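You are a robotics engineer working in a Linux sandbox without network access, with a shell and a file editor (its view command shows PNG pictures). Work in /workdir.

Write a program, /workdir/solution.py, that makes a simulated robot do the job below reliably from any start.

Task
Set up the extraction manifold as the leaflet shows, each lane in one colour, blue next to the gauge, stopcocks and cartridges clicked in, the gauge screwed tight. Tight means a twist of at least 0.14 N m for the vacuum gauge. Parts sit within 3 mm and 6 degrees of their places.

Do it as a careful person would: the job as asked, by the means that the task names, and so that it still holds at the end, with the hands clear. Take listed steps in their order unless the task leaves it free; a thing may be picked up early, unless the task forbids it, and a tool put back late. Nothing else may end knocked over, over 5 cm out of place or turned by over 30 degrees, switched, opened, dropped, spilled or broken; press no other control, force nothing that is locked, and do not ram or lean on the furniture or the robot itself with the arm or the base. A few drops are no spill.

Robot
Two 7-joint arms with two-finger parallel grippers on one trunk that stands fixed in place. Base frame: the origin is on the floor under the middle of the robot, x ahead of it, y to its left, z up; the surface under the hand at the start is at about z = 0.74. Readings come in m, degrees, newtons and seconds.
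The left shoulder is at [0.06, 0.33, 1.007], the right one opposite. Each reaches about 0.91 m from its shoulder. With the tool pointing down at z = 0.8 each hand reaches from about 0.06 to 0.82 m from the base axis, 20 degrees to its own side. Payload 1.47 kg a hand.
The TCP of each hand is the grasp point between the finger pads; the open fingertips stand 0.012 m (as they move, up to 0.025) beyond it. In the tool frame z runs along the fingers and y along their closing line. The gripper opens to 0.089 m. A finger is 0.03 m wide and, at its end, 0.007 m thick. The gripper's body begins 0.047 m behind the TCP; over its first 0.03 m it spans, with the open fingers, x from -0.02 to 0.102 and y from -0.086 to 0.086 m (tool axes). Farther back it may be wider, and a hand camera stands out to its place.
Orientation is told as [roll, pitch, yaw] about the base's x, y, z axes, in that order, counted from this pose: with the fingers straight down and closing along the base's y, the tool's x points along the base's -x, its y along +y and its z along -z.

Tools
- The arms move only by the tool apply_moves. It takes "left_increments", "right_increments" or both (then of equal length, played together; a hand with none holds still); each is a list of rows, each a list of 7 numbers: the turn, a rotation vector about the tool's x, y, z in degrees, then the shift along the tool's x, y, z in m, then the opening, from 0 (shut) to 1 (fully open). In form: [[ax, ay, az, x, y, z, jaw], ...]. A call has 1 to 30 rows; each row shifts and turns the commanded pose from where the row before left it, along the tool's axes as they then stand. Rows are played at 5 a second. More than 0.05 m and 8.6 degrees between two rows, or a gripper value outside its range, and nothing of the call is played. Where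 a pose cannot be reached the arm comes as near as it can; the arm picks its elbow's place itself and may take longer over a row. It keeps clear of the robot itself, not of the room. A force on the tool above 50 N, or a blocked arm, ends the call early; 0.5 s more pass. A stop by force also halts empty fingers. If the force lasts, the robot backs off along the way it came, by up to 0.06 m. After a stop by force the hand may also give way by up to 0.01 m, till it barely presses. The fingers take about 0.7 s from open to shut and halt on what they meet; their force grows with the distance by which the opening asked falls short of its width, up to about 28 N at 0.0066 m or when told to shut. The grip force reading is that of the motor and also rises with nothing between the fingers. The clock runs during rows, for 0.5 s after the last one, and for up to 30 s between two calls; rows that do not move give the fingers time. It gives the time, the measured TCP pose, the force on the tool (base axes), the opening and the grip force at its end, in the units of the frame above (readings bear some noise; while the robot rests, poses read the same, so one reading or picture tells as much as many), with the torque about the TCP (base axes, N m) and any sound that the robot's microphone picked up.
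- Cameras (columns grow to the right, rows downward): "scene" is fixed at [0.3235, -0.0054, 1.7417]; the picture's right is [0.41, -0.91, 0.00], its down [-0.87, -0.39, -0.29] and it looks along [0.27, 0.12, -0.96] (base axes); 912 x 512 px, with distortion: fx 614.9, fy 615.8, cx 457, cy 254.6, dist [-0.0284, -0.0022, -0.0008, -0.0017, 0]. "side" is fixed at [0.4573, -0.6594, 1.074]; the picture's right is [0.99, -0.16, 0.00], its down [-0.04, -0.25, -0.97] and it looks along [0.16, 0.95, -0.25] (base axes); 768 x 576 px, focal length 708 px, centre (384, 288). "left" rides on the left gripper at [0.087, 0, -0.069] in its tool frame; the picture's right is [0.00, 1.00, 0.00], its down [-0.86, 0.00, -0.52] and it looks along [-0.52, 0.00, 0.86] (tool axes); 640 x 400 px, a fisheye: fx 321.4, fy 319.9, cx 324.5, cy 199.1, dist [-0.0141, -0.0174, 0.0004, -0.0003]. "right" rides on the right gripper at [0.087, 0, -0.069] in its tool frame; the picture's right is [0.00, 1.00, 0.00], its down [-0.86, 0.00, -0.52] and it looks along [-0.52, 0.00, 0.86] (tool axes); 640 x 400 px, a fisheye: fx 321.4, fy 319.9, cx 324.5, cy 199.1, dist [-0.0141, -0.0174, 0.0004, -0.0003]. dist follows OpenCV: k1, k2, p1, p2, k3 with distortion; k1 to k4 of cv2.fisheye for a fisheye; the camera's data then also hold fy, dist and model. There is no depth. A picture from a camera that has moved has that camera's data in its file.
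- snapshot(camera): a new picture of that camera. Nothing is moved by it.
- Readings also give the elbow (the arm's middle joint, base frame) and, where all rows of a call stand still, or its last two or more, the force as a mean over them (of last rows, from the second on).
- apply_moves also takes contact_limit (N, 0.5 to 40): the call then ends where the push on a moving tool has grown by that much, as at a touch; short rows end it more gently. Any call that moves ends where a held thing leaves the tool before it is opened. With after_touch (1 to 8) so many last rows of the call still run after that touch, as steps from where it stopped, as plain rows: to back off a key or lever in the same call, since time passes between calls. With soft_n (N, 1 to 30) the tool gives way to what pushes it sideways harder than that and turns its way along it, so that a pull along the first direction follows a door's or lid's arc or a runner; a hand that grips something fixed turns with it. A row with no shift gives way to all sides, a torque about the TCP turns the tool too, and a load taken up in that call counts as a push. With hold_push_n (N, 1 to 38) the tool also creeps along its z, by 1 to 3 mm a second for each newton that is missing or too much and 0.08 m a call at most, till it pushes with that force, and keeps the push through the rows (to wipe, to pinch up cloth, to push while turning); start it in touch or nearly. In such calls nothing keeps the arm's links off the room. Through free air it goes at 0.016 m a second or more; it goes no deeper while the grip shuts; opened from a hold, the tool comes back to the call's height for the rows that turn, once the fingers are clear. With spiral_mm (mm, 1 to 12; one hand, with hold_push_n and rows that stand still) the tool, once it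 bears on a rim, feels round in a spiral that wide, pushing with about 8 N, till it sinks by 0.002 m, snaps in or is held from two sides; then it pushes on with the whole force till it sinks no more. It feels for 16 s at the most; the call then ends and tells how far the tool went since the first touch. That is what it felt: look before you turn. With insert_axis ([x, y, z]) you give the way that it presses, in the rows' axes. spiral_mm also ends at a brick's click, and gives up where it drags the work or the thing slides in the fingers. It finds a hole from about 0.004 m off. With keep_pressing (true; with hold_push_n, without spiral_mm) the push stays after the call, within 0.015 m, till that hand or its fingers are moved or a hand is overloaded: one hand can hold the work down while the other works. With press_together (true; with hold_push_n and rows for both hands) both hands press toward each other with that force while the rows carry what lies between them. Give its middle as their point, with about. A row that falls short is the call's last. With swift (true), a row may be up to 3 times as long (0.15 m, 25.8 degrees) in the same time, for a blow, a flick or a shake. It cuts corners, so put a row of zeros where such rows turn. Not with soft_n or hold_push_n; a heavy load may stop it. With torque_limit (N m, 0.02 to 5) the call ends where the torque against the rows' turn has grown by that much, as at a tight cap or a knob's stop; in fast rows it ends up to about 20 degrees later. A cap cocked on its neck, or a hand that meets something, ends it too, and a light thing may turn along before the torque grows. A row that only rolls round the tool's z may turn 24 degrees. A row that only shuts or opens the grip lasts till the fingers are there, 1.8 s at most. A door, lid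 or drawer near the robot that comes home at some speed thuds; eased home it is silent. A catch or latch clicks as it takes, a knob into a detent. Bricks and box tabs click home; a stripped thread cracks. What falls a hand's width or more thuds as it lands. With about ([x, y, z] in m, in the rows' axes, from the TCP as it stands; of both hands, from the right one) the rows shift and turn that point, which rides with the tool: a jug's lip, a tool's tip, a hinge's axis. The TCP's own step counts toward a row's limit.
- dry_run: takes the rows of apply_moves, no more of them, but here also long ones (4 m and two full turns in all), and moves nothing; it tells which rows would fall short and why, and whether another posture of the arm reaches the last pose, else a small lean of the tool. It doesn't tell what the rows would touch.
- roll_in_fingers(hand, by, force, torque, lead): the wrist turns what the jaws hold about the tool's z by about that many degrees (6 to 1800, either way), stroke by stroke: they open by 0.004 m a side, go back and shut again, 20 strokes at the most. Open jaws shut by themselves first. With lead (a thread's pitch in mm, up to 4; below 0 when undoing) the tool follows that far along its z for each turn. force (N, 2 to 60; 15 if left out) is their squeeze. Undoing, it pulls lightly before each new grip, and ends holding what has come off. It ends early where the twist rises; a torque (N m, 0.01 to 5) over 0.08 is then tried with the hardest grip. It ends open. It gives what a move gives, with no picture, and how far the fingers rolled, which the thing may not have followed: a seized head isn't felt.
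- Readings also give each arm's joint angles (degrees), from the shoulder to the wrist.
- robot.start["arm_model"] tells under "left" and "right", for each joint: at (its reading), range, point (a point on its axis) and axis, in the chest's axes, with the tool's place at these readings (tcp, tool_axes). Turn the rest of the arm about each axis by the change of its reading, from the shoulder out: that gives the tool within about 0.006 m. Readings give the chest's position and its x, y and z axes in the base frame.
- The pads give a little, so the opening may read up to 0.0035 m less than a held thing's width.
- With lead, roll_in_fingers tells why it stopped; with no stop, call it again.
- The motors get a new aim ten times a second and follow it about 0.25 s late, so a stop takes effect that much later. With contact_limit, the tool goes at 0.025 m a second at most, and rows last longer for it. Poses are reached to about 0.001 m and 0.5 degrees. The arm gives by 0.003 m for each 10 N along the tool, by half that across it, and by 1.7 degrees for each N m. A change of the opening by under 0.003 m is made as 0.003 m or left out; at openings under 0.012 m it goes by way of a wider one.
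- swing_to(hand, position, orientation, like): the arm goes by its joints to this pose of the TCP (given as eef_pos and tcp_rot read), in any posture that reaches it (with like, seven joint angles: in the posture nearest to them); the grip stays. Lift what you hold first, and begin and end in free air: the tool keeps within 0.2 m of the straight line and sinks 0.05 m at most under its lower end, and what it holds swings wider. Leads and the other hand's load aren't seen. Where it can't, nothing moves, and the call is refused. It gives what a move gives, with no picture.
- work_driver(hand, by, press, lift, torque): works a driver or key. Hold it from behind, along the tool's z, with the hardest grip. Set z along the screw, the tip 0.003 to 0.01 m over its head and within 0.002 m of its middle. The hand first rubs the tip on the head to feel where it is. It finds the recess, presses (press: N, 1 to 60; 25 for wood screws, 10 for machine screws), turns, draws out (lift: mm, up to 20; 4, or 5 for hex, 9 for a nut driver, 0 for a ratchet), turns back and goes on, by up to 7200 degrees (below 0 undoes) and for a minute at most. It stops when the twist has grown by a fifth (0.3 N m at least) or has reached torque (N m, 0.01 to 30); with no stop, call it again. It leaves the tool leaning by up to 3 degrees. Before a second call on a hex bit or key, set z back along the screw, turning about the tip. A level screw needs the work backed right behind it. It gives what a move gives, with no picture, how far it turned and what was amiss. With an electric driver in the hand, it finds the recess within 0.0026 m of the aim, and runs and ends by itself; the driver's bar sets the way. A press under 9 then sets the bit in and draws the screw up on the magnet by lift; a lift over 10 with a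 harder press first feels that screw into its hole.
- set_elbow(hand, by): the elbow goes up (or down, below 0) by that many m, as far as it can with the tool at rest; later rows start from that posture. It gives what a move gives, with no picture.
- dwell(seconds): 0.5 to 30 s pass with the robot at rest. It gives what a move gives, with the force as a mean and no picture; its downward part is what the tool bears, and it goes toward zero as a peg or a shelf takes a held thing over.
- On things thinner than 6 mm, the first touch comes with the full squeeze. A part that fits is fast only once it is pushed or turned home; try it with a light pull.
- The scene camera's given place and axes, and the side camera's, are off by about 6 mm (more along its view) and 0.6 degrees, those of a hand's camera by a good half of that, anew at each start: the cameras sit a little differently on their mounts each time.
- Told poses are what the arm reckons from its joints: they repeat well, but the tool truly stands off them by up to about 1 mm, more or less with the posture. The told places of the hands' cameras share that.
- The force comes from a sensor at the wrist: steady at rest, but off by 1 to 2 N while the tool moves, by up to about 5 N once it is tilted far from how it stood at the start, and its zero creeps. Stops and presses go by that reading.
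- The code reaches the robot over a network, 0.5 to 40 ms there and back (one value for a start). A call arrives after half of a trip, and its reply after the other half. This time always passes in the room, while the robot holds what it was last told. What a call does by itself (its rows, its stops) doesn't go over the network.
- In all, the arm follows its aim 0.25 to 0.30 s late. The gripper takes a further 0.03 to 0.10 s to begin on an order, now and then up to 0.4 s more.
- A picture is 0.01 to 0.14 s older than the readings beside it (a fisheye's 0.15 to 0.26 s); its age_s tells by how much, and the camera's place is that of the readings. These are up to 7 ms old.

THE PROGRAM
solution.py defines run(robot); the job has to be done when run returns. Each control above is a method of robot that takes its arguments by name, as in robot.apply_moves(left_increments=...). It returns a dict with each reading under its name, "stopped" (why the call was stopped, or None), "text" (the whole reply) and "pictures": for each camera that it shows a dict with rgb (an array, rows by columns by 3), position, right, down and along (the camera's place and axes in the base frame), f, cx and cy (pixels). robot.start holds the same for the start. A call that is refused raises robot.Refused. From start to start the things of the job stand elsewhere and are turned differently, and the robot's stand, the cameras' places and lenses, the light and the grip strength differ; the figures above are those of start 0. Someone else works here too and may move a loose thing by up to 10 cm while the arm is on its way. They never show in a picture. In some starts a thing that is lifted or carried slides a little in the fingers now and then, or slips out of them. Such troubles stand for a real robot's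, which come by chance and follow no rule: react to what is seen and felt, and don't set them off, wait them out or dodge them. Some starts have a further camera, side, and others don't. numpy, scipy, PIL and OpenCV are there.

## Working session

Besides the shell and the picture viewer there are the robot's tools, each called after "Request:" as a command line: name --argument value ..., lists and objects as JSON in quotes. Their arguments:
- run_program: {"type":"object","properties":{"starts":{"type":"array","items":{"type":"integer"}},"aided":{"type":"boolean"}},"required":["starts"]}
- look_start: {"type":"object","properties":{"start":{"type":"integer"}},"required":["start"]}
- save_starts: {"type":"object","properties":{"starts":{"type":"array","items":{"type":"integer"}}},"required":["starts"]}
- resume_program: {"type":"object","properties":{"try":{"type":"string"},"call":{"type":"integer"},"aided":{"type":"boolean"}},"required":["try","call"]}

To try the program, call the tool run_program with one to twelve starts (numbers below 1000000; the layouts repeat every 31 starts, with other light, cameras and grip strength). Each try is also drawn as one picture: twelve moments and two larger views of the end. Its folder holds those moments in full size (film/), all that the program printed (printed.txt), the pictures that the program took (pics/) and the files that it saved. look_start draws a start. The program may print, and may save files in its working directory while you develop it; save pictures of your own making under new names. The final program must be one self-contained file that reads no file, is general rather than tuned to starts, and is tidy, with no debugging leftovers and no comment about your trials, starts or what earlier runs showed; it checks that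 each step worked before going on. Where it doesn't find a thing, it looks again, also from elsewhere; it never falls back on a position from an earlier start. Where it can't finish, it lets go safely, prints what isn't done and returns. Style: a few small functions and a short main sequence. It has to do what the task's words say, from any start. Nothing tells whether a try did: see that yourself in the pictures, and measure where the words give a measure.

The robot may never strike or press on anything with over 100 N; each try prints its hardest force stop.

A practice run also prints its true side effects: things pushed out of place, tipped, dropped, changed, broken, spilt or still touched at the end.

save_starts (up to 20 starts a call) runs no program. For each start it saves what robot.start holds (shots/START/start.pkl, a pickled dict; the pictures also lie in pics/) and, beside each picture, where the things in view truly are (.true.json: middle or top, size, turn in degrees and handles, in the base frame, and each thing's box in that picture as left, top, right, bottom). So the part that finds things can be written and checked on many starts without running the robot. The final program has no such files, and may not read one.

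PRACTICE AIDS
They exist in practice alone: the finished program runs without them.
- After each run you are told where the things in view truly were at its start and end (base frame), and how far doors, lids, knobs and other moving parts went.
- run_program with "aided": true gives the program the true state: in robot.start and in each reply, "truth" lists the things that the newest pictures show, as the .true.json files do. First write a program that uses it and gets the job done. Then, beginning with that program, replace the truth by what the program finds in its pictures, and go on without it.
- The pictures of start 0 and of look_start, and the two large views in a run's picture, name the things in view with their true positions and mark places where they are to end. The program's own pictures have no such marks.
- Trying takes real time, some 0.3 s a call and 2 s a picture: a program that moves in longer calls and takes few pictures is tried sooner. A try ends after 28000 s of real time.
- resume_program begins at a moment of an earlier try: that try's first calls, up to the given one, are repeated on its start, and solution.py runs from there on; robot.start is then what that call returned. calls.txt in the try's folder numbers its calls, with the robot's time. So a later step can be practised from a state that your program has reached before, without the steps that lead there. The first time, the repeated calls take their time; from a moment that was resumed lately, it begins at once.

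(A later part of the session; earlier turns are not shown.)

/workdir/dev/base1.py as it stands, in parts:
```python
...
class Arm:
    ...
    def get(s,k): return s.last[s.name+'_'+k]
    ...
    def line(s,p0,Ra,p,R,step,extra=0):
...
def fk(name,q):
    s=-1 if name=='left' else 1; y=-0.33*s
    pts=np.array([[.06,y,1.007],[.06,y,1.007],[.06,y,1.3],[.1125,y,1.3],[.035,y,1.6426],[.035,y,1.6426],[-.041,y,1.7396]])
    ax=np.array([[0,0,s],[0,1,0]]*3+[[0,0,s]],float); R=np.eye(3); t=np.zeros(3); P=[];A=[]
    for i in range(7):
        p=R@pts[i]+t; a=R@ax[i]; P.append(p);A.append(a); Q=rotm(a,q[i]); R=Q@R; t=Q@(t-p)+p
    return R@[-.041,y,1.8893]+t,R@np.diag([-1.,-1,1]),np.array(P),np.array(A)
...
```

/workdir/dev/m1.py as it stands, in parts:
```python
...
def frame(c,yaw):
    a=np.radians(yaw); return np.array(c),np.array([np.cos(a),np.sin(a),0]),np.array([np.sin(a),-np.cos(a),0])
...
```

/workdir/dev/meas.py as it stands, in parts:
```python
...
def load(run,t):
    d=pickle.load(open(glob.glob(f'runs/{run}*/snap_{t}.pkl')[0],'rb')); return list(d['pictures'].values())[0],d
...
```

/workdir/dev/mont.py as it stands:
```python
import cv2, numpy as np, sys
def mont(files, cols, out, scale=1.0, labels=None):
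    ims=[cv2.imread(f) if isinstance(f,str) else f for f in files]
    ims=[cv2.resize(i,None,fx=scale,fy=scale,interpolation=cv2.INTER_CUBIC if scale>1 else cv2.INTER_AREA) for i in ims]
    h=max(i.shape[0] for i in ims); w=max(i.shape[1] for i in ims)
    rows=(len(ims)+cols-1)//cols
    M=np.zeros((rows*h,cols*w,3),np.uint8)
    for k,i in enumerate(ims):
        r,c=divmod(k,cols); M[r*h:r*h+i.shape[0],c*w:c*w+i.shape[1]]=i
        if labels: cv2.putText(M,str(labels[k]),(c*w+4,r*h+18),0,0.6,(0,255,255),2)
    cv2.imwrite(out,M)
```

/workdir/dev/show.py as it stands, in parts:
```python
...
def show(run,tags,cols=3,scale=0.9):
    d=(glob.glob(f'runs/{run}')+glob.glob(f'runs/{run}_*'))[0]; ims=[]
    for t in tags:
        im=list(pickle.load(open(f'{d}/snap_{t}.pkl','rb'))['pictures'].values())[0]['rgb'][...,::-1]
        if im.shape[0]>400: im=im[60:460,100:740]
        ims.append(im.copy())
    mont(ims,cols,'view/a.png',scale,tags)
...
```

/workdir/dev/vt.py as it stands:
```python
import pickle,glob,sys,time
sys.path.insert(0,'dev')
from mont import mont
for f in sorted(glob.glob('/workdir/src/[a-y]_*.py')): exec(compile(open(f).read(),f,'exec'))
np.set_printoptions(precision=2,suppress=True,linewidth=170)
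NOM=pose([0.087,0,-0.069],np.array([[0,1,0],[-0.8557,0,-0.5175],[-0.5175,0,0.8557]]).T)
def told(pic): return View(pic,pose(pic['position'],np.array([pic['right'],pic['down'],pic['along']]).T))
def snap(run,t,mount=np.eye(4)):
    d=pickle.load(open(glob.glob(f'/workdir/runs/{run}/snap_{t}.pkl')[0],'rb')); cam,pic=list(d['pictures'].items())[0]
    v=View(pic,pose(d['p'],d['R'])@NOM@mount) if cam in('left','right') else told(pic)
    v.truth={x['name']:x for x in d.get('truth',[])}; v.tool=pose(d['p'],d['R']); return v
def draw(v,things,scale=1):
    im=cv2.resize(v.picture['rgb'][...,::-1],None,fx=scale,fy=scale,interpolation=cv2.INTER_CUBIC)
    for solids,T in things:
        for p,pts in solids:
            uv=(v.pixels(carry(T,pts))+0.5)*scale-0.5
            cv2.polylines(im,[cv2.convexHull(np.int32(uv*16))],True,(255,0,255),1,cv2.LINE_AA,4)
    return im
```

View /workdir/view/a.png

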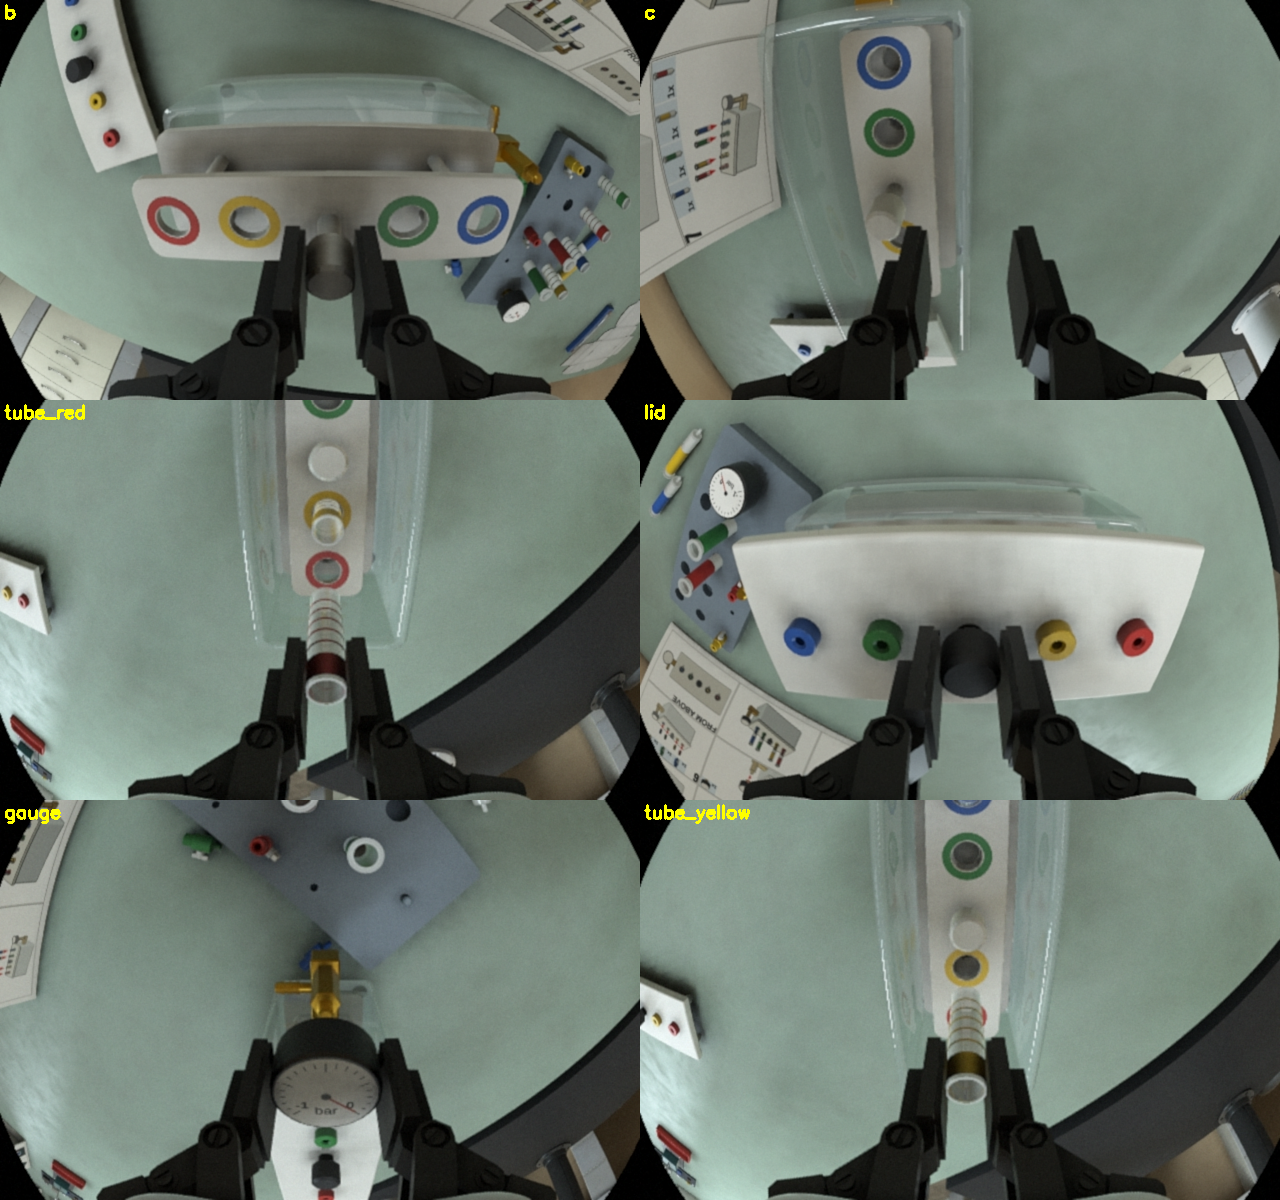

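```bash
cd /workdir; cat > src/a_models.py <<'E'
"""Sets up the extraction manifold: rack, tubes, lid, gauge, stopcocks and cartridges.

Poses are 4 x 4 matrices in the base frame. Each thing is described as a few convex solids. It is found by drawing
those solids as a camera would see them and matching the drawing with the picture. The same solids make up a relief
of the bench, against which grasps and ways are checked.
"""
import functools
import itertools
from collections import namedtuple
from dataclasses import dataclass, replace

import cv2
import numpy as np
from numpy.linalg import inv, norm
from scipy.optimize import least_squares
from scipy.spatial.transform import Rotation

MM = 0.001
TABLE, TRAY_TOP = 0.74, 0.762
CORNER = np.array([0.15, -0.6])  # the near right corner of the part of the bench that is looked at
LANES = {'blue': 74, 'green': 35.5, 'yellow': -35.5, 'red': -74}  # mm along the tank, toward the gauge
HUES = {'blue': (225, 0.53), 'green': (126, 0.35), 'yellow': (41, 0.63), 'red': (0, 0.57)}  # hue, saturation
TONES = {'light': 1, 'pale': 0.3, 'none': 0, 'dark': -1}

# In mm. Of all kinds: the height of the top, the width in the grip, the height of the seat over the bench, and how
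# far above its seat the thing meets the rim. Of the small parts also: the middle of the colour, where the part is
# held when it lies, and its height in the tray.
Kind = namedtuple('Kind', 'top width seat entry band waist stowed', defaults=(0, 0, 0))
KINDS = {
    'rack': Kind(76, 18, 10, 85),
    'tube': Kind(68, 16, 14, 36, 59, 56, 6),
    'lid': Kind(56, 22, 80, 15),
    'gauge': Kind(36, 42, 102, 7),
    'stopcock': Kind(24, 13, 118.5, 7, 10, 17.5, 22),
    'cartridge': Kind(64, 15, 142.5, 6, 41, 32, 12),
}
PARTS = ('tube', 'stopcock', 'cartridge')


class Trouble(Exception):
    """Something did not go as planned."""


# ---------------------------------------------------------------- geometry

def pose(position=(0, 0, 0), axes=np.eye(3)):
    T = np.zeros((*np.broadcast_shapes(np.shape(position)[:-1], np.shape(axes)[:-2]), 4, 4))
    T[..., :3, :3], T[..., :3, 3], T[..., 3, 3] = axes, position, 1
    return T


def shift(x=0, y=0, z=0):
    """A shift in mm."""
    return pose(np.stack(np.broadcast_arrays(x, y, z), -1) * MM)


def rotation(axis, degrees):
    i, j = {'x': (1, 2), 'y': (2, 0), 'z': (0, 1)}[axis]
    R = np.tile(np.eye(3), (*np.shape(degrees), 1, 1))
    R[..., i, i] = R[..., j, j] = np.cos(np.radians(degrees))
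    R[..., j, i] = np.sin(np.radians(degrees))
    R[..., i, j] = -R[..., j, i]
    return R


def turn(axis, degrees):
    return pose(axes=rotation(axis, degrees))


def flat(x, y, z, yaw):
    return pose([x, y, z], rotation('z', yaw))


def carry(T, points):
    return np.asarray(points) @ T[:3, :3].T + T[:3, 3]


def bearing(v):
    return np.degrees(np.arctan2(v[..., 1], v[..., 0]))


def wrap(degrees):
    return (degrees + 180) % 360 - 180


def apart(p, q):
    """The distance between two points, seen from above."""
    return norm(np.asarray(p)[..., :2] - np.asarray(q)[..., :2], axis=-1)


# ---------------------------------------------------------------- shapes (mm)

def rod(paint, z0, z1, radius, x=0, y=0):
    a = np.linspace(0, 2 * np.pi, 24, endpoint=False)
    return paint, MM * np.array([[x + radius * np.cos(t), y + radius * np.sin(t), z] for z in (z0, z1) for t in a])


def box(paint, xs, ys, zs):
    return paint, MM * np.array(list(itertools.product(xs, ys, zs)))


def moved(T, solids):
    return [(paint, carry(T, points)) for paint, points in solids]


def ring(colour):
    return [rod(colour, 39.8, 40, 13.2, LANES[colour]), rod('none', 40, 40.2, 10.2, LANES[colour])]


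def port(colour):
    return [rod(colour, 30.5, 38, 7.5, LANES[colour])]


HANDLE = [box('light', (6.4, 10), (-3, 3), (6, 12)), box('light', (10, 13.2), (-1.6, 1.6), (2.5, 15.5))]
BRASS = [box('yellow', (99, 147), (-8, 8), (48, 68)), box('yellow', (121.3, 127.7), (9, 33), (54, 59)),
         rod('yellow', 68, 101, 7, 137), rod('yellow', 101, 111, 3.5, 137)]
FEET = [rod('dark', 1, 1.5, 6.5, x, y) for x in (-87, 87) for y in (-30.5, 30.5)]
WALLS = [box(None, (-99, 99), (s * 35, s * 42), (0, 95)) for s in (-1, 1)]
WALLS += [box(None, (s * 92, s * 99), (-42, 42), (0, 95)) for s in (-1, 1)]


@functools.cache
def shape(kind, colour=None):
    """The solids of a thing, with z up as it is fitted and x toward the gauge. Those without paint aren't drawn."""
    if kind == 'stopcock':
        return [rod(colour, -7, 0, 2), rod(colour, 0, 16, 6.5), rod(colour, 16, 24, 5.2)]
    if kind == 'cartridge':
        return [rod('light', -6, 0, 2), rod('light', 0, 22.5, 7.5), rod(colour, 22.5, 59.5, 7.5),
                rod('light', 59.5, 62.5, 7.5), rod('light', 62.5, 64, 9.5), rod('none', 64, 64.1, 6.3)]
    if kind == 'tube':
        return [rod('pale', 2, 52, 8), rod(colour, 52, 66, 8), rod('light', 66, 68, 8), rod('pale', 68, 68.1, 6.7)]
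    if kind == 'gauge':
        return [rod(None, 0, 12, 8), rod('dark', 12, 35.8, 21), rod('light', 35.8, 36, 19.5)]
    if kind == 'rack':
        return [box(None, (-91.5, 91.5), (-33.5, 33.5), (0, 4)), box('light', (-91.5, 91.5), (-23, 23), (37, 39)),
                *sum(map(ring, LANES), []), rod(None, 40, 76, 9)]
    if kind == 'lid':
        return [box(None, (-102, 102), (-44, 44), (0, 30)), *sum(map(port, LANES), []), rod('dark', 36, 56, 11)]
    if kind == 'tank':
        return BRASS + FEET + WALLS
    return [box('slate', (-116.5, 116.5), (-56.5, 56.5), (0, 22))]


@dataclass(eq=False)
class Thing:
    kind: str
    colour: str = None
    pose: np.ndarray = None
    score: float = 0  # how well it matched the picture
    twist: float = None  # where a stopcock's handle points, about its own z

    def __str__(self):
        return f'the {self.colour} {self.kind}' if self.colour else f'the {self.kind}'

    @property
    def solids(self):
        return shape(self.kind, self.colour) + ([] if self.twist is None else moved(turn('z', self.twist), HANDLE))

    @property
    def lying(self):
        return abs(self.pose[2, 2]) < 0.5

    @property
    def middle(self):
        return self.at(KINDS[self.kind].band if self.kind in PARTS else 30)

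    def at(self, height):
        return carry(self.pose, [0, 0, height * MM])
E
cat > src/b_vision.py <<'E'


# ---------------------------------------------------------------- seeing

Match = namedtuple('Match', 'score pose weight')  # how well a drawing fits (up to 1), where, and how much it explains


class View:
    """One picture and the pose of its camera (x to the right, y down, z along the view)."""

    def __init__(self, picture, camera):
        self.picture, self.camera, self.eye, self.layers, self.patches = picture, camera, camera[:3, 3], {}, {}
        rgb = picture['rgb'].astype(np.float32)
        bench = cv2.remap(rgb, self.grid((0.3, -0.45), (50, 90), TABLE, 0.01), None, cv2.INTER_NEAREST)
        lit = bench[bench.min(-1) > 45]
        tint = np.median(lit, 0) if len(lit) else 140
        self.rgb = cv2.GaussianBlur(rgb * 140 / tint, (0, 0), 0.6)  # the bench comes out a neutral grey

    def pixels(self, points):
        pic, k = self.picture, self.picture['dist']
        x, y, z = np.moveaxis((points - self.eye) @ self.camera[:3, :3], -1, 0)
        if pic['model'] == 'fisheye':
            r = np.hypot(x, y) + 1e-9
            t = np.arctan2(r, z)
            gain = t * np.polyval([*k[3::-1], 1], np.minimum(t, 1.3) ** 2) / r
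            u, v = x * gain, y * gain
        else:
            x, y = x / z, y / z
            rr = x * x + y * y
            gain = np.polyval([k[4], k[1], k[0], 1], rr)
            u = x * gain + 2 * k[2] * x * y + k[3] * (rr + 2 * x * x)
            v = y * gain + 2 * k[3] * x * y + k[2] * (rr + 2 * y * y)
        return np.stack([pic['f'] * u + pic['cx'], pic['fy'] * v + pic['cy']], -1)

    def shows(self, points):
        where = self.pixels(points)
        return np.all((where > 5) & (where < np.subtract(self.rgb.shape[1::-1], 5)))

    def onto(self, points, z):
        """Where the rays through these points meet the level z."""
        ray = np.asarray(points) - self.eye
        return self.eye + ray * (z - self.eye[2]) / np.minimum(ray[..., 2:], -0.01)

    def layer(self, name):
        """How much each pixel looks like a paint, from 0 to 1; 'tone' is its brightness."""
        if name not in self.layers:
            top = self.rgb.max(-1)
            if name == 'tone':
                layer = np.log(self.rgb.mean(-1) + 8) / 0.3
            elif name == 'slate':
                blue = cv2.GaussianBlur(self.rgb @ np.float32([-0.7, -0.3, 1]) / (top + 20), (0, 0), 1)
                layer = np.clip((blue - 0.025) / 0.035, 0, 1) * (top > 30)
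            elif name == 'paper':
                layer = cv2.GaussianBlur(self.rgb @ np.float32([1, -1, 0]) / (top + 20), (0, 0), 2) > 0.07
            else:
                hue, strength = HUES[name]
                off = np.abs(wrap(cv2.cvtColor(self.rgb, cv2.COLOR_RGB2HSV)[..., 0] - hue))
                saturation = (top - self.rgb.min(-1)) / (top + 20) / strength
                layer = np.clip((saturation - 0.3) / 0.35, 0, 1) * np.clip(((40 if name == 'green' else 22) - off) / 8, 0, 1)
            self.layers[name] = layer.astype(np.float32)
        return self.layers[name]

    def erase(self, name, thing):
        """Takes a thing that is accounted for out of a layer."""
        for _, points in moved(thing.pose, thing.solids):
            outline = cv2.convexHull(np.int32(self.pixels(points)))
            cv2.fillConvexPoly(self.layer(name), outline, 0)
            cv2.polylines(self.layer(name), [outline], True, 0, 3)
        self.patches.pop(name, None)

    def grid(self, corner, size, z, step):
        """The pixels of a grid on the level z, whose columns run along x and rows along y."""
        x, y = np.meshgrid(corner[0] + step * np.arange(size[0]), corner[1] + step * np.arange(size[1]))
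        return self.pixels(np.stack([x, y, np.full_like(x, z)], -1)).astype(np.float32)

    def from_above(self, names, *grid):
        where = self.grid(*grid)
        return [cv2.remap(self.layer(name), where, None, cv2.INTER_LINEAR) for name in names]

    @functools.cached_property
    def bench(self):
        return self.grid(CORNER, (560, 840), TRAY_TOP, 1.5 * MM)

    def spots(self, colour, z, least=20):
        """The middles of the patches of a colour (of at least so many mm²), taken to lie on the level z."""
        if colour not in self.patches:
            mask = cv2.remap(self.layer(colour), self.bench, None, cv2.INTER_LINEAR) > 0.3
            _, _, stats, middles = cv2.connectedComponentsWithStats(mask.astype(np.uint8))
            self.patches[colour] = sorted(zip(1.5 ** 2 * stats[1:, 4], map(tuple, CORNER + 1.5 * MM * middles[1:])))
        return [self.onto([*m, TRAY_TOP], z) for area, m in self.patches[colour][::-1] if least < area < 6000]


def edges(image):
    return np.tanh((cv2.GaussianBlur(image, (0, 0), 1) - cv2.GaussianBlur(image, (0, 0), 4)) / 0.15)


def summit(values):
    """Where a parabola through three values has its top, counted from the middle one."""
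    a, b, c = values
    return np.clip(0.5 * (a - c) / min(a - 2 * b + c, -1e-9), -1, 1)


def match(view, solids, T, reach, step, floor=0.0):
    """Slides a drawing of the solids, cut off at the floor, over the picture to where it fits best."""
    placed = [(paint, np.maximum(points, [-9, -9, floor])) for paint, points in moved(T, solids) if paint]
    placed.sort(key=lambda solid: -norm(solid[1].mean(0) - view.eye))
    z = np.mean([points[:, 2].mean() for _, points in placed])
    outlines = [(paint, view.onto(points, z)[:, :2]) for paint, points in placed]
    extent = np.vstack([outline for _, outline in outlines])
    corner = extent.min(0) - 8 * step
    size = np.minimum(np.ptp(extent, axis=0) / step + 17, 600).astype(int)
    names = sorted({'tone' if paint in TONES else paint for paint, _ in placed})
    pad = int(reach / step) + 1
    fit, full = 0, 1e-9
    for name, patch in zip(names, view.from_above(names, corner - pad * step, size + 2 * pad, z, step)):
        drawing = np.zeros(size[::-1], np.float32)
        for paint, outline in outlines:
            value = TONES.get(paint, 0) if name == 'tone' else int(paint == name)
            cv2.fillConvexPoly(drawing, cv2.convexHull(np.int32((outline - corner) / step * 16)), value, cv2.LINE_8, 4)
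        drawing, weight = edges(drawing), 0.4 if name == 'tone' else 1
        fit = fit + weight * cv2.matchTemplate(edges(patch), drawing, cv2.TM_CCORR)
        full += weight * np.sum(drawing ** 2)
    row, col = np.add(np.unravel_index(fit[1:-1, 1:-1].argmax(), (2 * pad - 1,) * 2), 1)
    slide = np.array([col + summit(fit[row, col - 1:col + 2]), row + summit(fit[row - 1:row + 2, col])]) - pad
    weight = fit[row, col] / np.sqrt(full) * step / (view.eye[2] - z)
    return Match(fit[row, col] / full, pose([*slide * step, 0]) @ T, weight)


def best(matches):
    return max(matches, key=lambda m: m.score, default=Match(0, None, 0))


def swivel(view, solids, T, degrees, step, floor=0.0):
    """Improves a pose by turning it about the vertical, in steps that are halved from the given one."""
    found = match(view, solids, T, 5 * step, step, floor)
    for angle in degrees / np.array([1, 2, 4, 8]):
        middle = pose(carry(found.pose, np.vstack([points for _, points in solids]).mean(0)))
        tries = middle @ turn('z', [-angle, angle]) @ inv(middle) @ found.pose
        found = best([found] + [match(view, solids, T, 3 * step, step, floor) for T in tries])
    return found


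def sightings(view, marks, T, reach):
    """For each mark that is clearly seen: its middle on the thing, and its ray in the camera's frame."""
    seen = []
    for mark in marks:
        found = match(view, mark, match(view, mark, T, reach, 0.7 * MM).pose, 1.5 * MM, 0.35 * MM)
        middle = np.mean([points.mean(0) for _, points in mark], 0)
        if found.score > (0.25 if mark[0][0] == 'dark' else 0.45) and view.shows(carry(found.pose, middle)):
            ray = carry(inv(view.camera) @ found.pose, middle)
            seen.append((view, middle, ray / norm(ray)))
    return seen


def adjust(seen, T, height_doubt=0.5 * MM, mount_doubt=1e-4):
    """Fits a level thing's pose, and a correction of the camera's mount, to sightings of its marks.

    Returns both, and how many sightings agree with them."""
    def unpack(x):
        return (shift(*x[:3]) @ T @ turn('z', x[3]),
                pose(x[4:7] * MM, Rotation.from_rotvec(x[7:], degrees=True).as_matrix()))

    def misses(x):
        thing, mount = unpack(x)
        points = [carry(inv(view.camera @ mount) @ thing, middle) for view, middle, _ in seen]
        return np.reshape([p / norm(p) - ray for p, (_, _, ray) in zip(points, seen)], (-1, 3)) / 0.002

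    doubts = np.array([30, 30, height_doubt / MM, 10, *np.multiply([3, 3, 5, 0.4, 0.4, 0.4], mount_doubt)])
    x = least_squares(lambda x: np.r_[misses(x * doubts).ravel(), x], np.zeros(10), loss='soft_l1').x * doubts
    return *unpack(x), int(np.sum(norm(misses(x), axis=-1) < 6))
E
cat > src/c_find.py <<'E'


# ---------------------------------------------------------------- finding things

def find_by_lanes(view, solids, step):
    """A thing with the four coloured lanes, guessed from each pair of patches that lie the right distance apart."""
    z = TABLE + np.mean([points[:, 2].mean() for paint, points in solids if paint in LANES])
    guesses = []
    for a, b in itertools.combinations(LANES, 2):
        for p, q in itertools.product(view.spots(a, z), view.spots(b, z)):
            if abs(norm(p - q) / MM - LANES[a] + LANES[b]) < 6:
                guesses.append(flat(*p[:2], TABLE, bearing(p - q)) @ shift(-LANES[a]))
    found = best(match(view, solids, T, 4 * step, step) for T in guesses)
    return swivel(view, solids, found.pose, 3, step) if guesses else found


def find_by_brass(view, solids, step):
    """The tank, guessed from each brass-coloured patch."""
    guesses = [match(view, solids, flat(*p[:2], TABLE, yaw) @ shift(-127), 6 * step, step)
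               for p in view.spots('yellow', TABLE + 0.07, 250) for yaw in range(0, 360, 10)]
    return best(swivel(view, solids, m.pose, 4, step) for m in sorted(guesses, key=lambda m: -m.score)[:4])


def find_tray(view, step):
    mask = cv2.remap(view.layer('slate'), view.bench, None, cv2.INTER_LINEAR) > 0.5
    mask = cv2.morphologyEx(mask.astype(np.uint8), cv2.MORPH_OPEN, np.ones((5, 5)))
    solids, guesses = shape('tray'), []
    for outline in cv2.findContours(mask, cv2.RETR_EXTERNAL, cv2.CHAIN_APPROX_SIMPLE)[0]:
        middle, (a, b), yaw = cv2.minAreaRect(outline)
        if a * b > 4500:
            T = flat(*CORNER + np.multiply(middle, 1.5 * MM), TABLE, yaw + 90 * (b > a))
            guesses.append(swivel(view, solids, match(view, solids, T, 0.03, step).pose, 4, step))
    return best(guesses)


def find_backdrop(view, things):
    """A cautious relief of whatever large thing stands at the back of the bench, such as the leaflet."""
    for thing in things:
        view.erase('paper', thing)
    mask = view.from_above(['paper'], CORNER, Relief.SIZE, TABLE, Relief.CELL)[0] > 0.5
    mask = cv2.morphologyEx(mask.astype(np.uint8), cv2.MORPH_CLOSE, np.ones((7, 7)))
    mask = cv2.morphologyEx(mask, cv2.MORPH_OPEN, np.ones((25, 25)))
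    mask[:, :int(0.4 / Relief.CELL)] = 0
    return TABLE - 0.004 + np.minimum(5 * Relief.CELL * cv2.distanceTransform(mask, cv2.DIST_L2, 3), 0.35)


def level_under(point, supports):
    """The height of the surface below a point: the bench, or the top of one of the supports."""
    for support in supports:
        slab = support.solids[0][1]
        if np.all(np.abs(carry(inv(support.pose), point)[:2]) < slab[:, :2].max(0)):
            return support.pose[2, 3] + slab[:, 2].max()
    return TABLE


def laid(kind, floor):
    """The pose of a part that lies along x."""
    return pose([0, 0, floor + KINDS[kind].width / 2 * MM]) @ turn('y', 88 if kind == 'cartridge' else 90)


def stances(kind, floor):
    """The ways in which a part may rest on a level, as poses over the origin, and how likely each is."""
    odds = (1 if floor == TABLE else 0.85) * (0.85 if kind == 'tube' else 1)
    ways = [(turn('z', yaw) @ laid(kind, floor), odds) for yaw in range(0, 360, 30)]
    if floor == TRAY_TOP:
        ways.append((pose([0, 0, TABLE + KINDS[kind].stowed * MM]), 1))
    if kind == 'cartridge':
        ways.append((pose([0, 0, floor + KINDS[kind].top * MM]) @ turn('x', 180), 0.9 * odds))
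    return ways


def find_part(view, colour, spot, supports, step):
    """The part and the stance that explain a coloured patch best."""
    around = np.array([[0, 0, 0], [0.02, 0, 0], [-0.02, 0, 0], [0, 0.02, 0], [0, -0.02, 0]])
    floors = {round(level_under(view.onto(spot, z) + d, supports), 3) for z in (0.75, 0.8, 0.86) for d in around}
    guesses = []
    for kind, floor in itertools.product(PARTS, floors):
        for stance, odds in stances(kind, floor):
            part = Thing(kind, colour, stance)
            T = pose(view.onto(spot, part.middle[2]) - part.middle) @ stance
            if abs(level_under(T[:3, 3], supports) - floor) < 0.03:
                part.score, part.pose, weight = match(view, part.solids, T, 10 * MM, 1.5 * step, floor)
                if abs(level_under(part.middle, supports) - floor) < 0.002:
                    guesses.append((weight * odds, part, floor, odds))
    finer = []
    for _, part, floor, odds in sorted(guesses, key=lambda guess: -guess[0])[:4]:
        found = (swivel(view, part.solids, part.pose, 10, step, floor) if part.lying
                 else match(view, part.solids, part.pose, 3 * step, step, floor))
        finer.append((found.weight * odds, replace(part, pose=found.pose, score=found.score * odds)))
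    return max(finer, key=lambda guess: guess[0], default=(0, Thing('tube')))[1]


def find_handle(view, stopcock, under=(), floor=0.0):
    """The stopcock, with the direction of its handle and its place fitted closely."""
    def fit(twist):
        solids = replace(stopcock, twist=twist).solids + list(under)
        found = match(view, solids, stopcock.pose, 1.2 * MM, 0.3 * MM, floor)
        return found.weight, twist, found

    twist = max(map(fit, np.arange(60, 301, 20) if stopcock.lying else np.arange(0, 360, 15)))[1]
    _, twist, found = max(map(fit, twist + np.arange(-10, 11, 2)))
    return replace(stopcock, pose=found.pose, score=found.score, twist=twist)


def find_parts(view, centre, radius, supports, step):
    """The small parts near a place. Each one found is taken out of the picture, so that those it touches show."""
    parts = []
    for colour in LANES:
        tried = []
        while spots := [p for p in view.spots(colour, TRAY_TOP + 0.01)
                        if apart(p, centre) < radius and all(apart(p, q) > 3 * MM for q in tried)]:
            tried.append(spots[0])
            part = find_part(view, colour, spots[0], supports, step)
            if part.score > 0.4:
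                if part.kind == 'stopcock' and step < MM:
                    fitted = find_handle(view, part, floor=level_under(part.middle, supports))
                    part = replace(fitted, score=max(part.score, fitted.score))
                parts.append(part)
                view.erase(colour, part)
    return parts
E
cat > src/d_arm.py <<'E'


# ---------------------------------------------------------------- the arms

OPEN = 0.089
DOWN = turn('y', 180)
LINKS = [(0, 0, 0), (0, 0, 0), (0.0525, 0, 0.293), (-0.0775, 0, 0.3426), (0, 0, 0), (-0.076, 0, 0.097), (0, 0, 0.1497)]
CAMERA = pose([0.087, 0, -0.069], np.array([[0, 1, 0], [-0.8557, 0, -0.5175], [-0.5175, 0, 0.8557]]).T)
FINGER = [((-15, 15), (0, 7), (-12, 0)), ((-15, 15), (0, 12.5), (-38, -12)), ((-10, 10), (0, 20), (-46, -38)),
          ((-7, 7), (0, 31), (-52, -46)), ((-7, 7), (0, 41), (-58, -52)), ((-7, 7), (0, 50), (-72, -58))]
PALM = [((-30, 30), (-54, 54), (-70, -46)), ((-41, 41), (-55, 55), (-120, -70)), ((-61, -33), (-30, 30), (-124, -76)),
        ((30, 115), (-17, 17), (-104, -55)), ((-48, 48), (-48, 48), (-260, -120))]


def shoulder(side):
    return np.array([0.06, 0.33 * side, 1.007])


def fingertip(gap):
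    """How far the fingertips stand beyond the TCP at an opening."""
    return np.interp(gap, [0, 0.013, 0.027, 0.044, 0.067, 0.089], [0.0247, 0.0254, 0.0256, 0.024, 0.020, 0.0128])


def shell(xs, ys, zs, spacing):
    """Points all over the faces of a box given in mm."""
    ticks = [np.linspace(a, b, int(abs(b - a) / spacing) + 2) for a, b in (xs, ys, zs)]
    points = np.stack(np.meshgrid(*ticks), -1).reshape(-1, 3)
    return MM * points[np.any((points == points.min(0)) | (points == points.max(0)), axis=1)]


def outline(thing):
    """Points all over a thing, in its own frame."""
    return np.vstack([shell(*np.array([points.min(0), points.max(0)]).T / MM, 10) for _, points in thing.solids])


@functools.cache
def hand_points(gap):
    finger = np.vstack([shell(*part, 7) for part in FINGER]) + [0, gap / 2, fingertip(gap)]
    return np.vstack([finger, finger * [1, -1, 1], *(shell(*part, 16) for part in PALM)])


def forward(side, joints):
    """The tool's pose for each row of joint angles."""
    R, p = np.eye(3), shoulder(side)
    for axis, angle, link in zip('zyzyzyz', joints.T, LINKS):
        R = R @ rotation(axis, -side * angle if axis == 'z' else angle)
        p = p + R @ link
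    return pose(p, R * [-1, -1, 1])


def zyz(R):
    return np.degrees([np.arctan2(R[:, 1, 2], R[:, 0, 2]), np.arccos(np.clip(R[:, 2, 2], -1, 1)),
                       np.arctan2(R[:, 2, 1], -R[:, 2, 0])])


def inverse(side, tools, flare):
    """Joint angles for tool poses, with the elbow swung out by so many degrees, and the strain of each posture."""
    z = tools[:, :3, 2]
    wrist = target = tools[:, :3, 3] - 0.2467 * z - shoulder(side)
    for _ in range(12):
        d = norm(wrist, axis=-1)
        bend = np.arccos(np.clip((d * d - 0.2977 ** 2 - 0.3513 ** 2) / (2 * 0.2977 * 0.3513), -1, 1))
        lean = np.arccos(wrist[:, 2] / d) - np.arctan2(0.3513 * np.sin(bend), 0.2977 + 0.3513 * np.cos(bend))
        upper = (Rotation.from_rotvec(-side * flare * wrist / d[:, None], degrees=True).as_matrix()
                 @ rotation('z', bearing(wrist)) @ rotation('y', np.degrees(lean) - 10.16))
        fore = upper @ rotation('y', np.degrees(bend) + 22.91)
        offset = fore[:, :, 2] - z * np.sum(fore[:, :, 2] * z, -1, keepdims=True)
        miss = target - 0.076 * offset / (norm(offset, axis=-1, keepdims=True) + 1e-9) - wrist
        wrist = wrist + 0.7 * miss
    q = np.stack([*zyz(upper), np.degrees(bend) + 22.91, *zyz(fore.transpose(0, 2, 1) @ tools[:, :3, :3] * [-1, -1, 1])], -1)
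    q[:, :3] = np.where(np.abs(q[:, 2:3]) > 90, wrap(q[:, :3] * [1, -1, 1] + [180, 0, 180]), q[:, :3])
    q[:, ::2] *= -side
    spare = np.min([q[:, 3] - 38, 165 - q[:, 3], q[:, 5] - 14, 150 - q[:, 5], 168 - np.abs(q[:, ::2]).max(-1)], 0)
    strain = flare / 15 + np.abs(q[:, 2]) / 60 + np.maximum(15 - spare, 0) / 5
    return q, np.where((spare > 0) & (norm(miss, axis=-1) < 2 * MM), strain, np.inf)


def posture(side, tools):
    """The easiest joint angles for each tool pose, and their strain; that is infinite for a pose out of reach."""
    joints, strains = zip(*(inverse(side, tools, flare) for flare in (0, 30, 60)))
    pick = np.argmin(strains, 0), np.arange(len(tools))
    return np.array(joints)[pick], np.array(strains)[pick]


class Arm:
    def __init__(self, robot, name):
        self.robot, self.name, self.side = robot, name, 1 if name == 'left' else -1
        self.reply, self.mount, self.gap = robot.start, CAMERA, OPEN
        self.load = None  # the thing held, with its pose in the tool's frame
        self.heard = ''

    def read(self, what):
        return np.array(self.reply[f'{self.name}_{what}'])

    @property
    def tool(self):
        roll, pitch, yaw = self.read('tcp_rot')
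        return pose(self.read('eef_pos')) @ turn('z', yaw) @ turn('y', pitch) @ turn('x', roll) @ DOWN

    @property
    def points(self):
        """Points all over the hand and what it holds, in the tool's frame."""
        hand = hand_points(round(max(self.gap, float(self.read('grip_width'))), 3))
        return np.vstack([hand, carry(self.load.pose, outline(self.load))]) if self.load else hand

    def call(self, control, **arguments):
        """Runs one of the robot's controls. Returns why it stopped early, if it did."""
        try:
            self.reply = getattr(self.robot, control)(**arguments)
        except self.robot.Refused as refusal:
            raise Trouble(f'the {self.name} arm refused a move: {refusal}') from None
        self.heard += ''.join(line for line in self.reply['text'].splitlines() if 'heard' in line)
        if self.load and self.gap == 0 and self.read('grip_width') < 0.004:
            lost, self.load = self.load, None
            raise Trouble(f'{lost} slipped out of the fingers')
        return self.reply['stopped']

    def play(self, rows, **options):
        rows = [[*map(float, row), min(float(self.gap) / OPEN, 1)] for row in rows]
        for first in range(0, len(rows), 30):
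            if stopped := self.call('apply_moves', **{f'{self.name}_increments': rows[first:first + 30]}, **options):
                return stopped

    def rest(self, rows=2, **options):
        return self.play(np.zeros((rows, 6)), **options)

    def grip(self, gap):
        self.gap = gap
        self.rest(3)
        return float(self.read('grip_width'))

    def move(self, goal, step=0.02, **options):
        """Moves the tool in a straight line."""
        way = inv(self.tool) @ goal
        swing = Rotation.from_matrix(way[:3, :3]).as_rotvec(degrees=True)
        count = int(max(norm(way[:3, 3]) / step, norm(swing) / 8)) + 1
        slides = Rotation.from_rotvec(-np.outer(np.arange(count), swing) / count, degrees=True).apply(way[:3, 3] / count)
        return self.play([[*swing / count, *slide] for slide in slides] + [np.zeros(6)], **options)

    def swing(self, joints, goal):
        """Goes to a pose by the joints."""
        R = goal[:3, :3] @ DOWN[:3, :3]
        yaw = bearing(R[:, 0]) if abs(R[2, 0]) < 0.9999 else bearing(R[:, 1]) - 90
        R = rotation('z', -yaw) @ R
        angles = np.degrees([np.arctan2(-R[1, 2], R[1, 1]), np.arctan2(-R[2, 0], R[0, 0])]).tolist() + [float(wrap(yaw))]
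        if stopped := self.call('swing_to', hand=self.name, position=goal[:3, 3].tolist(), orientation=angles, like=joints.tolist()):
            raise Trouble(f'the {self.name} arm was stopped on its way: {stopped}')

    def look(self):
        self.rest()
        return View(self.robot.snapshot(camera=self.name)['pictures'][self.name], self.tool @ self.mount)
E
cat > dev/u10.py <<'E'
from vt import *
import base1
rng=np.random.default_rng(0)
for name,side in (('left',1),('right',-1)):
    q=rng.uniform([-60,-20,0,50,-120,20,-160],[60,60,0,140,120,100,160],(5,7)); T=forward(side,q)
    print(np.abs(T[0,:3,3]-base1.fk(name,np.radians(q[0]))[0]).max(), np.abs(T[0,:3,:3]-base1.fk(name,np.radians(q[0]))[1]).max(), np.abs(posture(side,T)[0]-q).max(1))
    qq,s=inverse(side,T,30); print(np.abs(forward(side,qq)-T).max((1,2))*1000,s)
t0=time.time(); posture(1,np.repeat(T,600,0)); print(time.time()-t0,len(hand_points(0.02)))
E
python3 dev/u10.py
```

```text
3.0531133177191805e-16 3.3306690738754696e-16 [0.05 0.02 0.02 0.02 0.02]
[0.08 0.07 0.06 0.06 0.07] [3.35 4.95 3.11  inf 2.8 ]
4.440892098500626e-16 3.3306690738754696e-16 [0.01 0.01 0.01 0.05 0.03]
[0.06 0.07 0.05 0.07 0.07] [2.98 3.34 2.6  2.89 3.5 ]
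0.040671348571777344 1604
```

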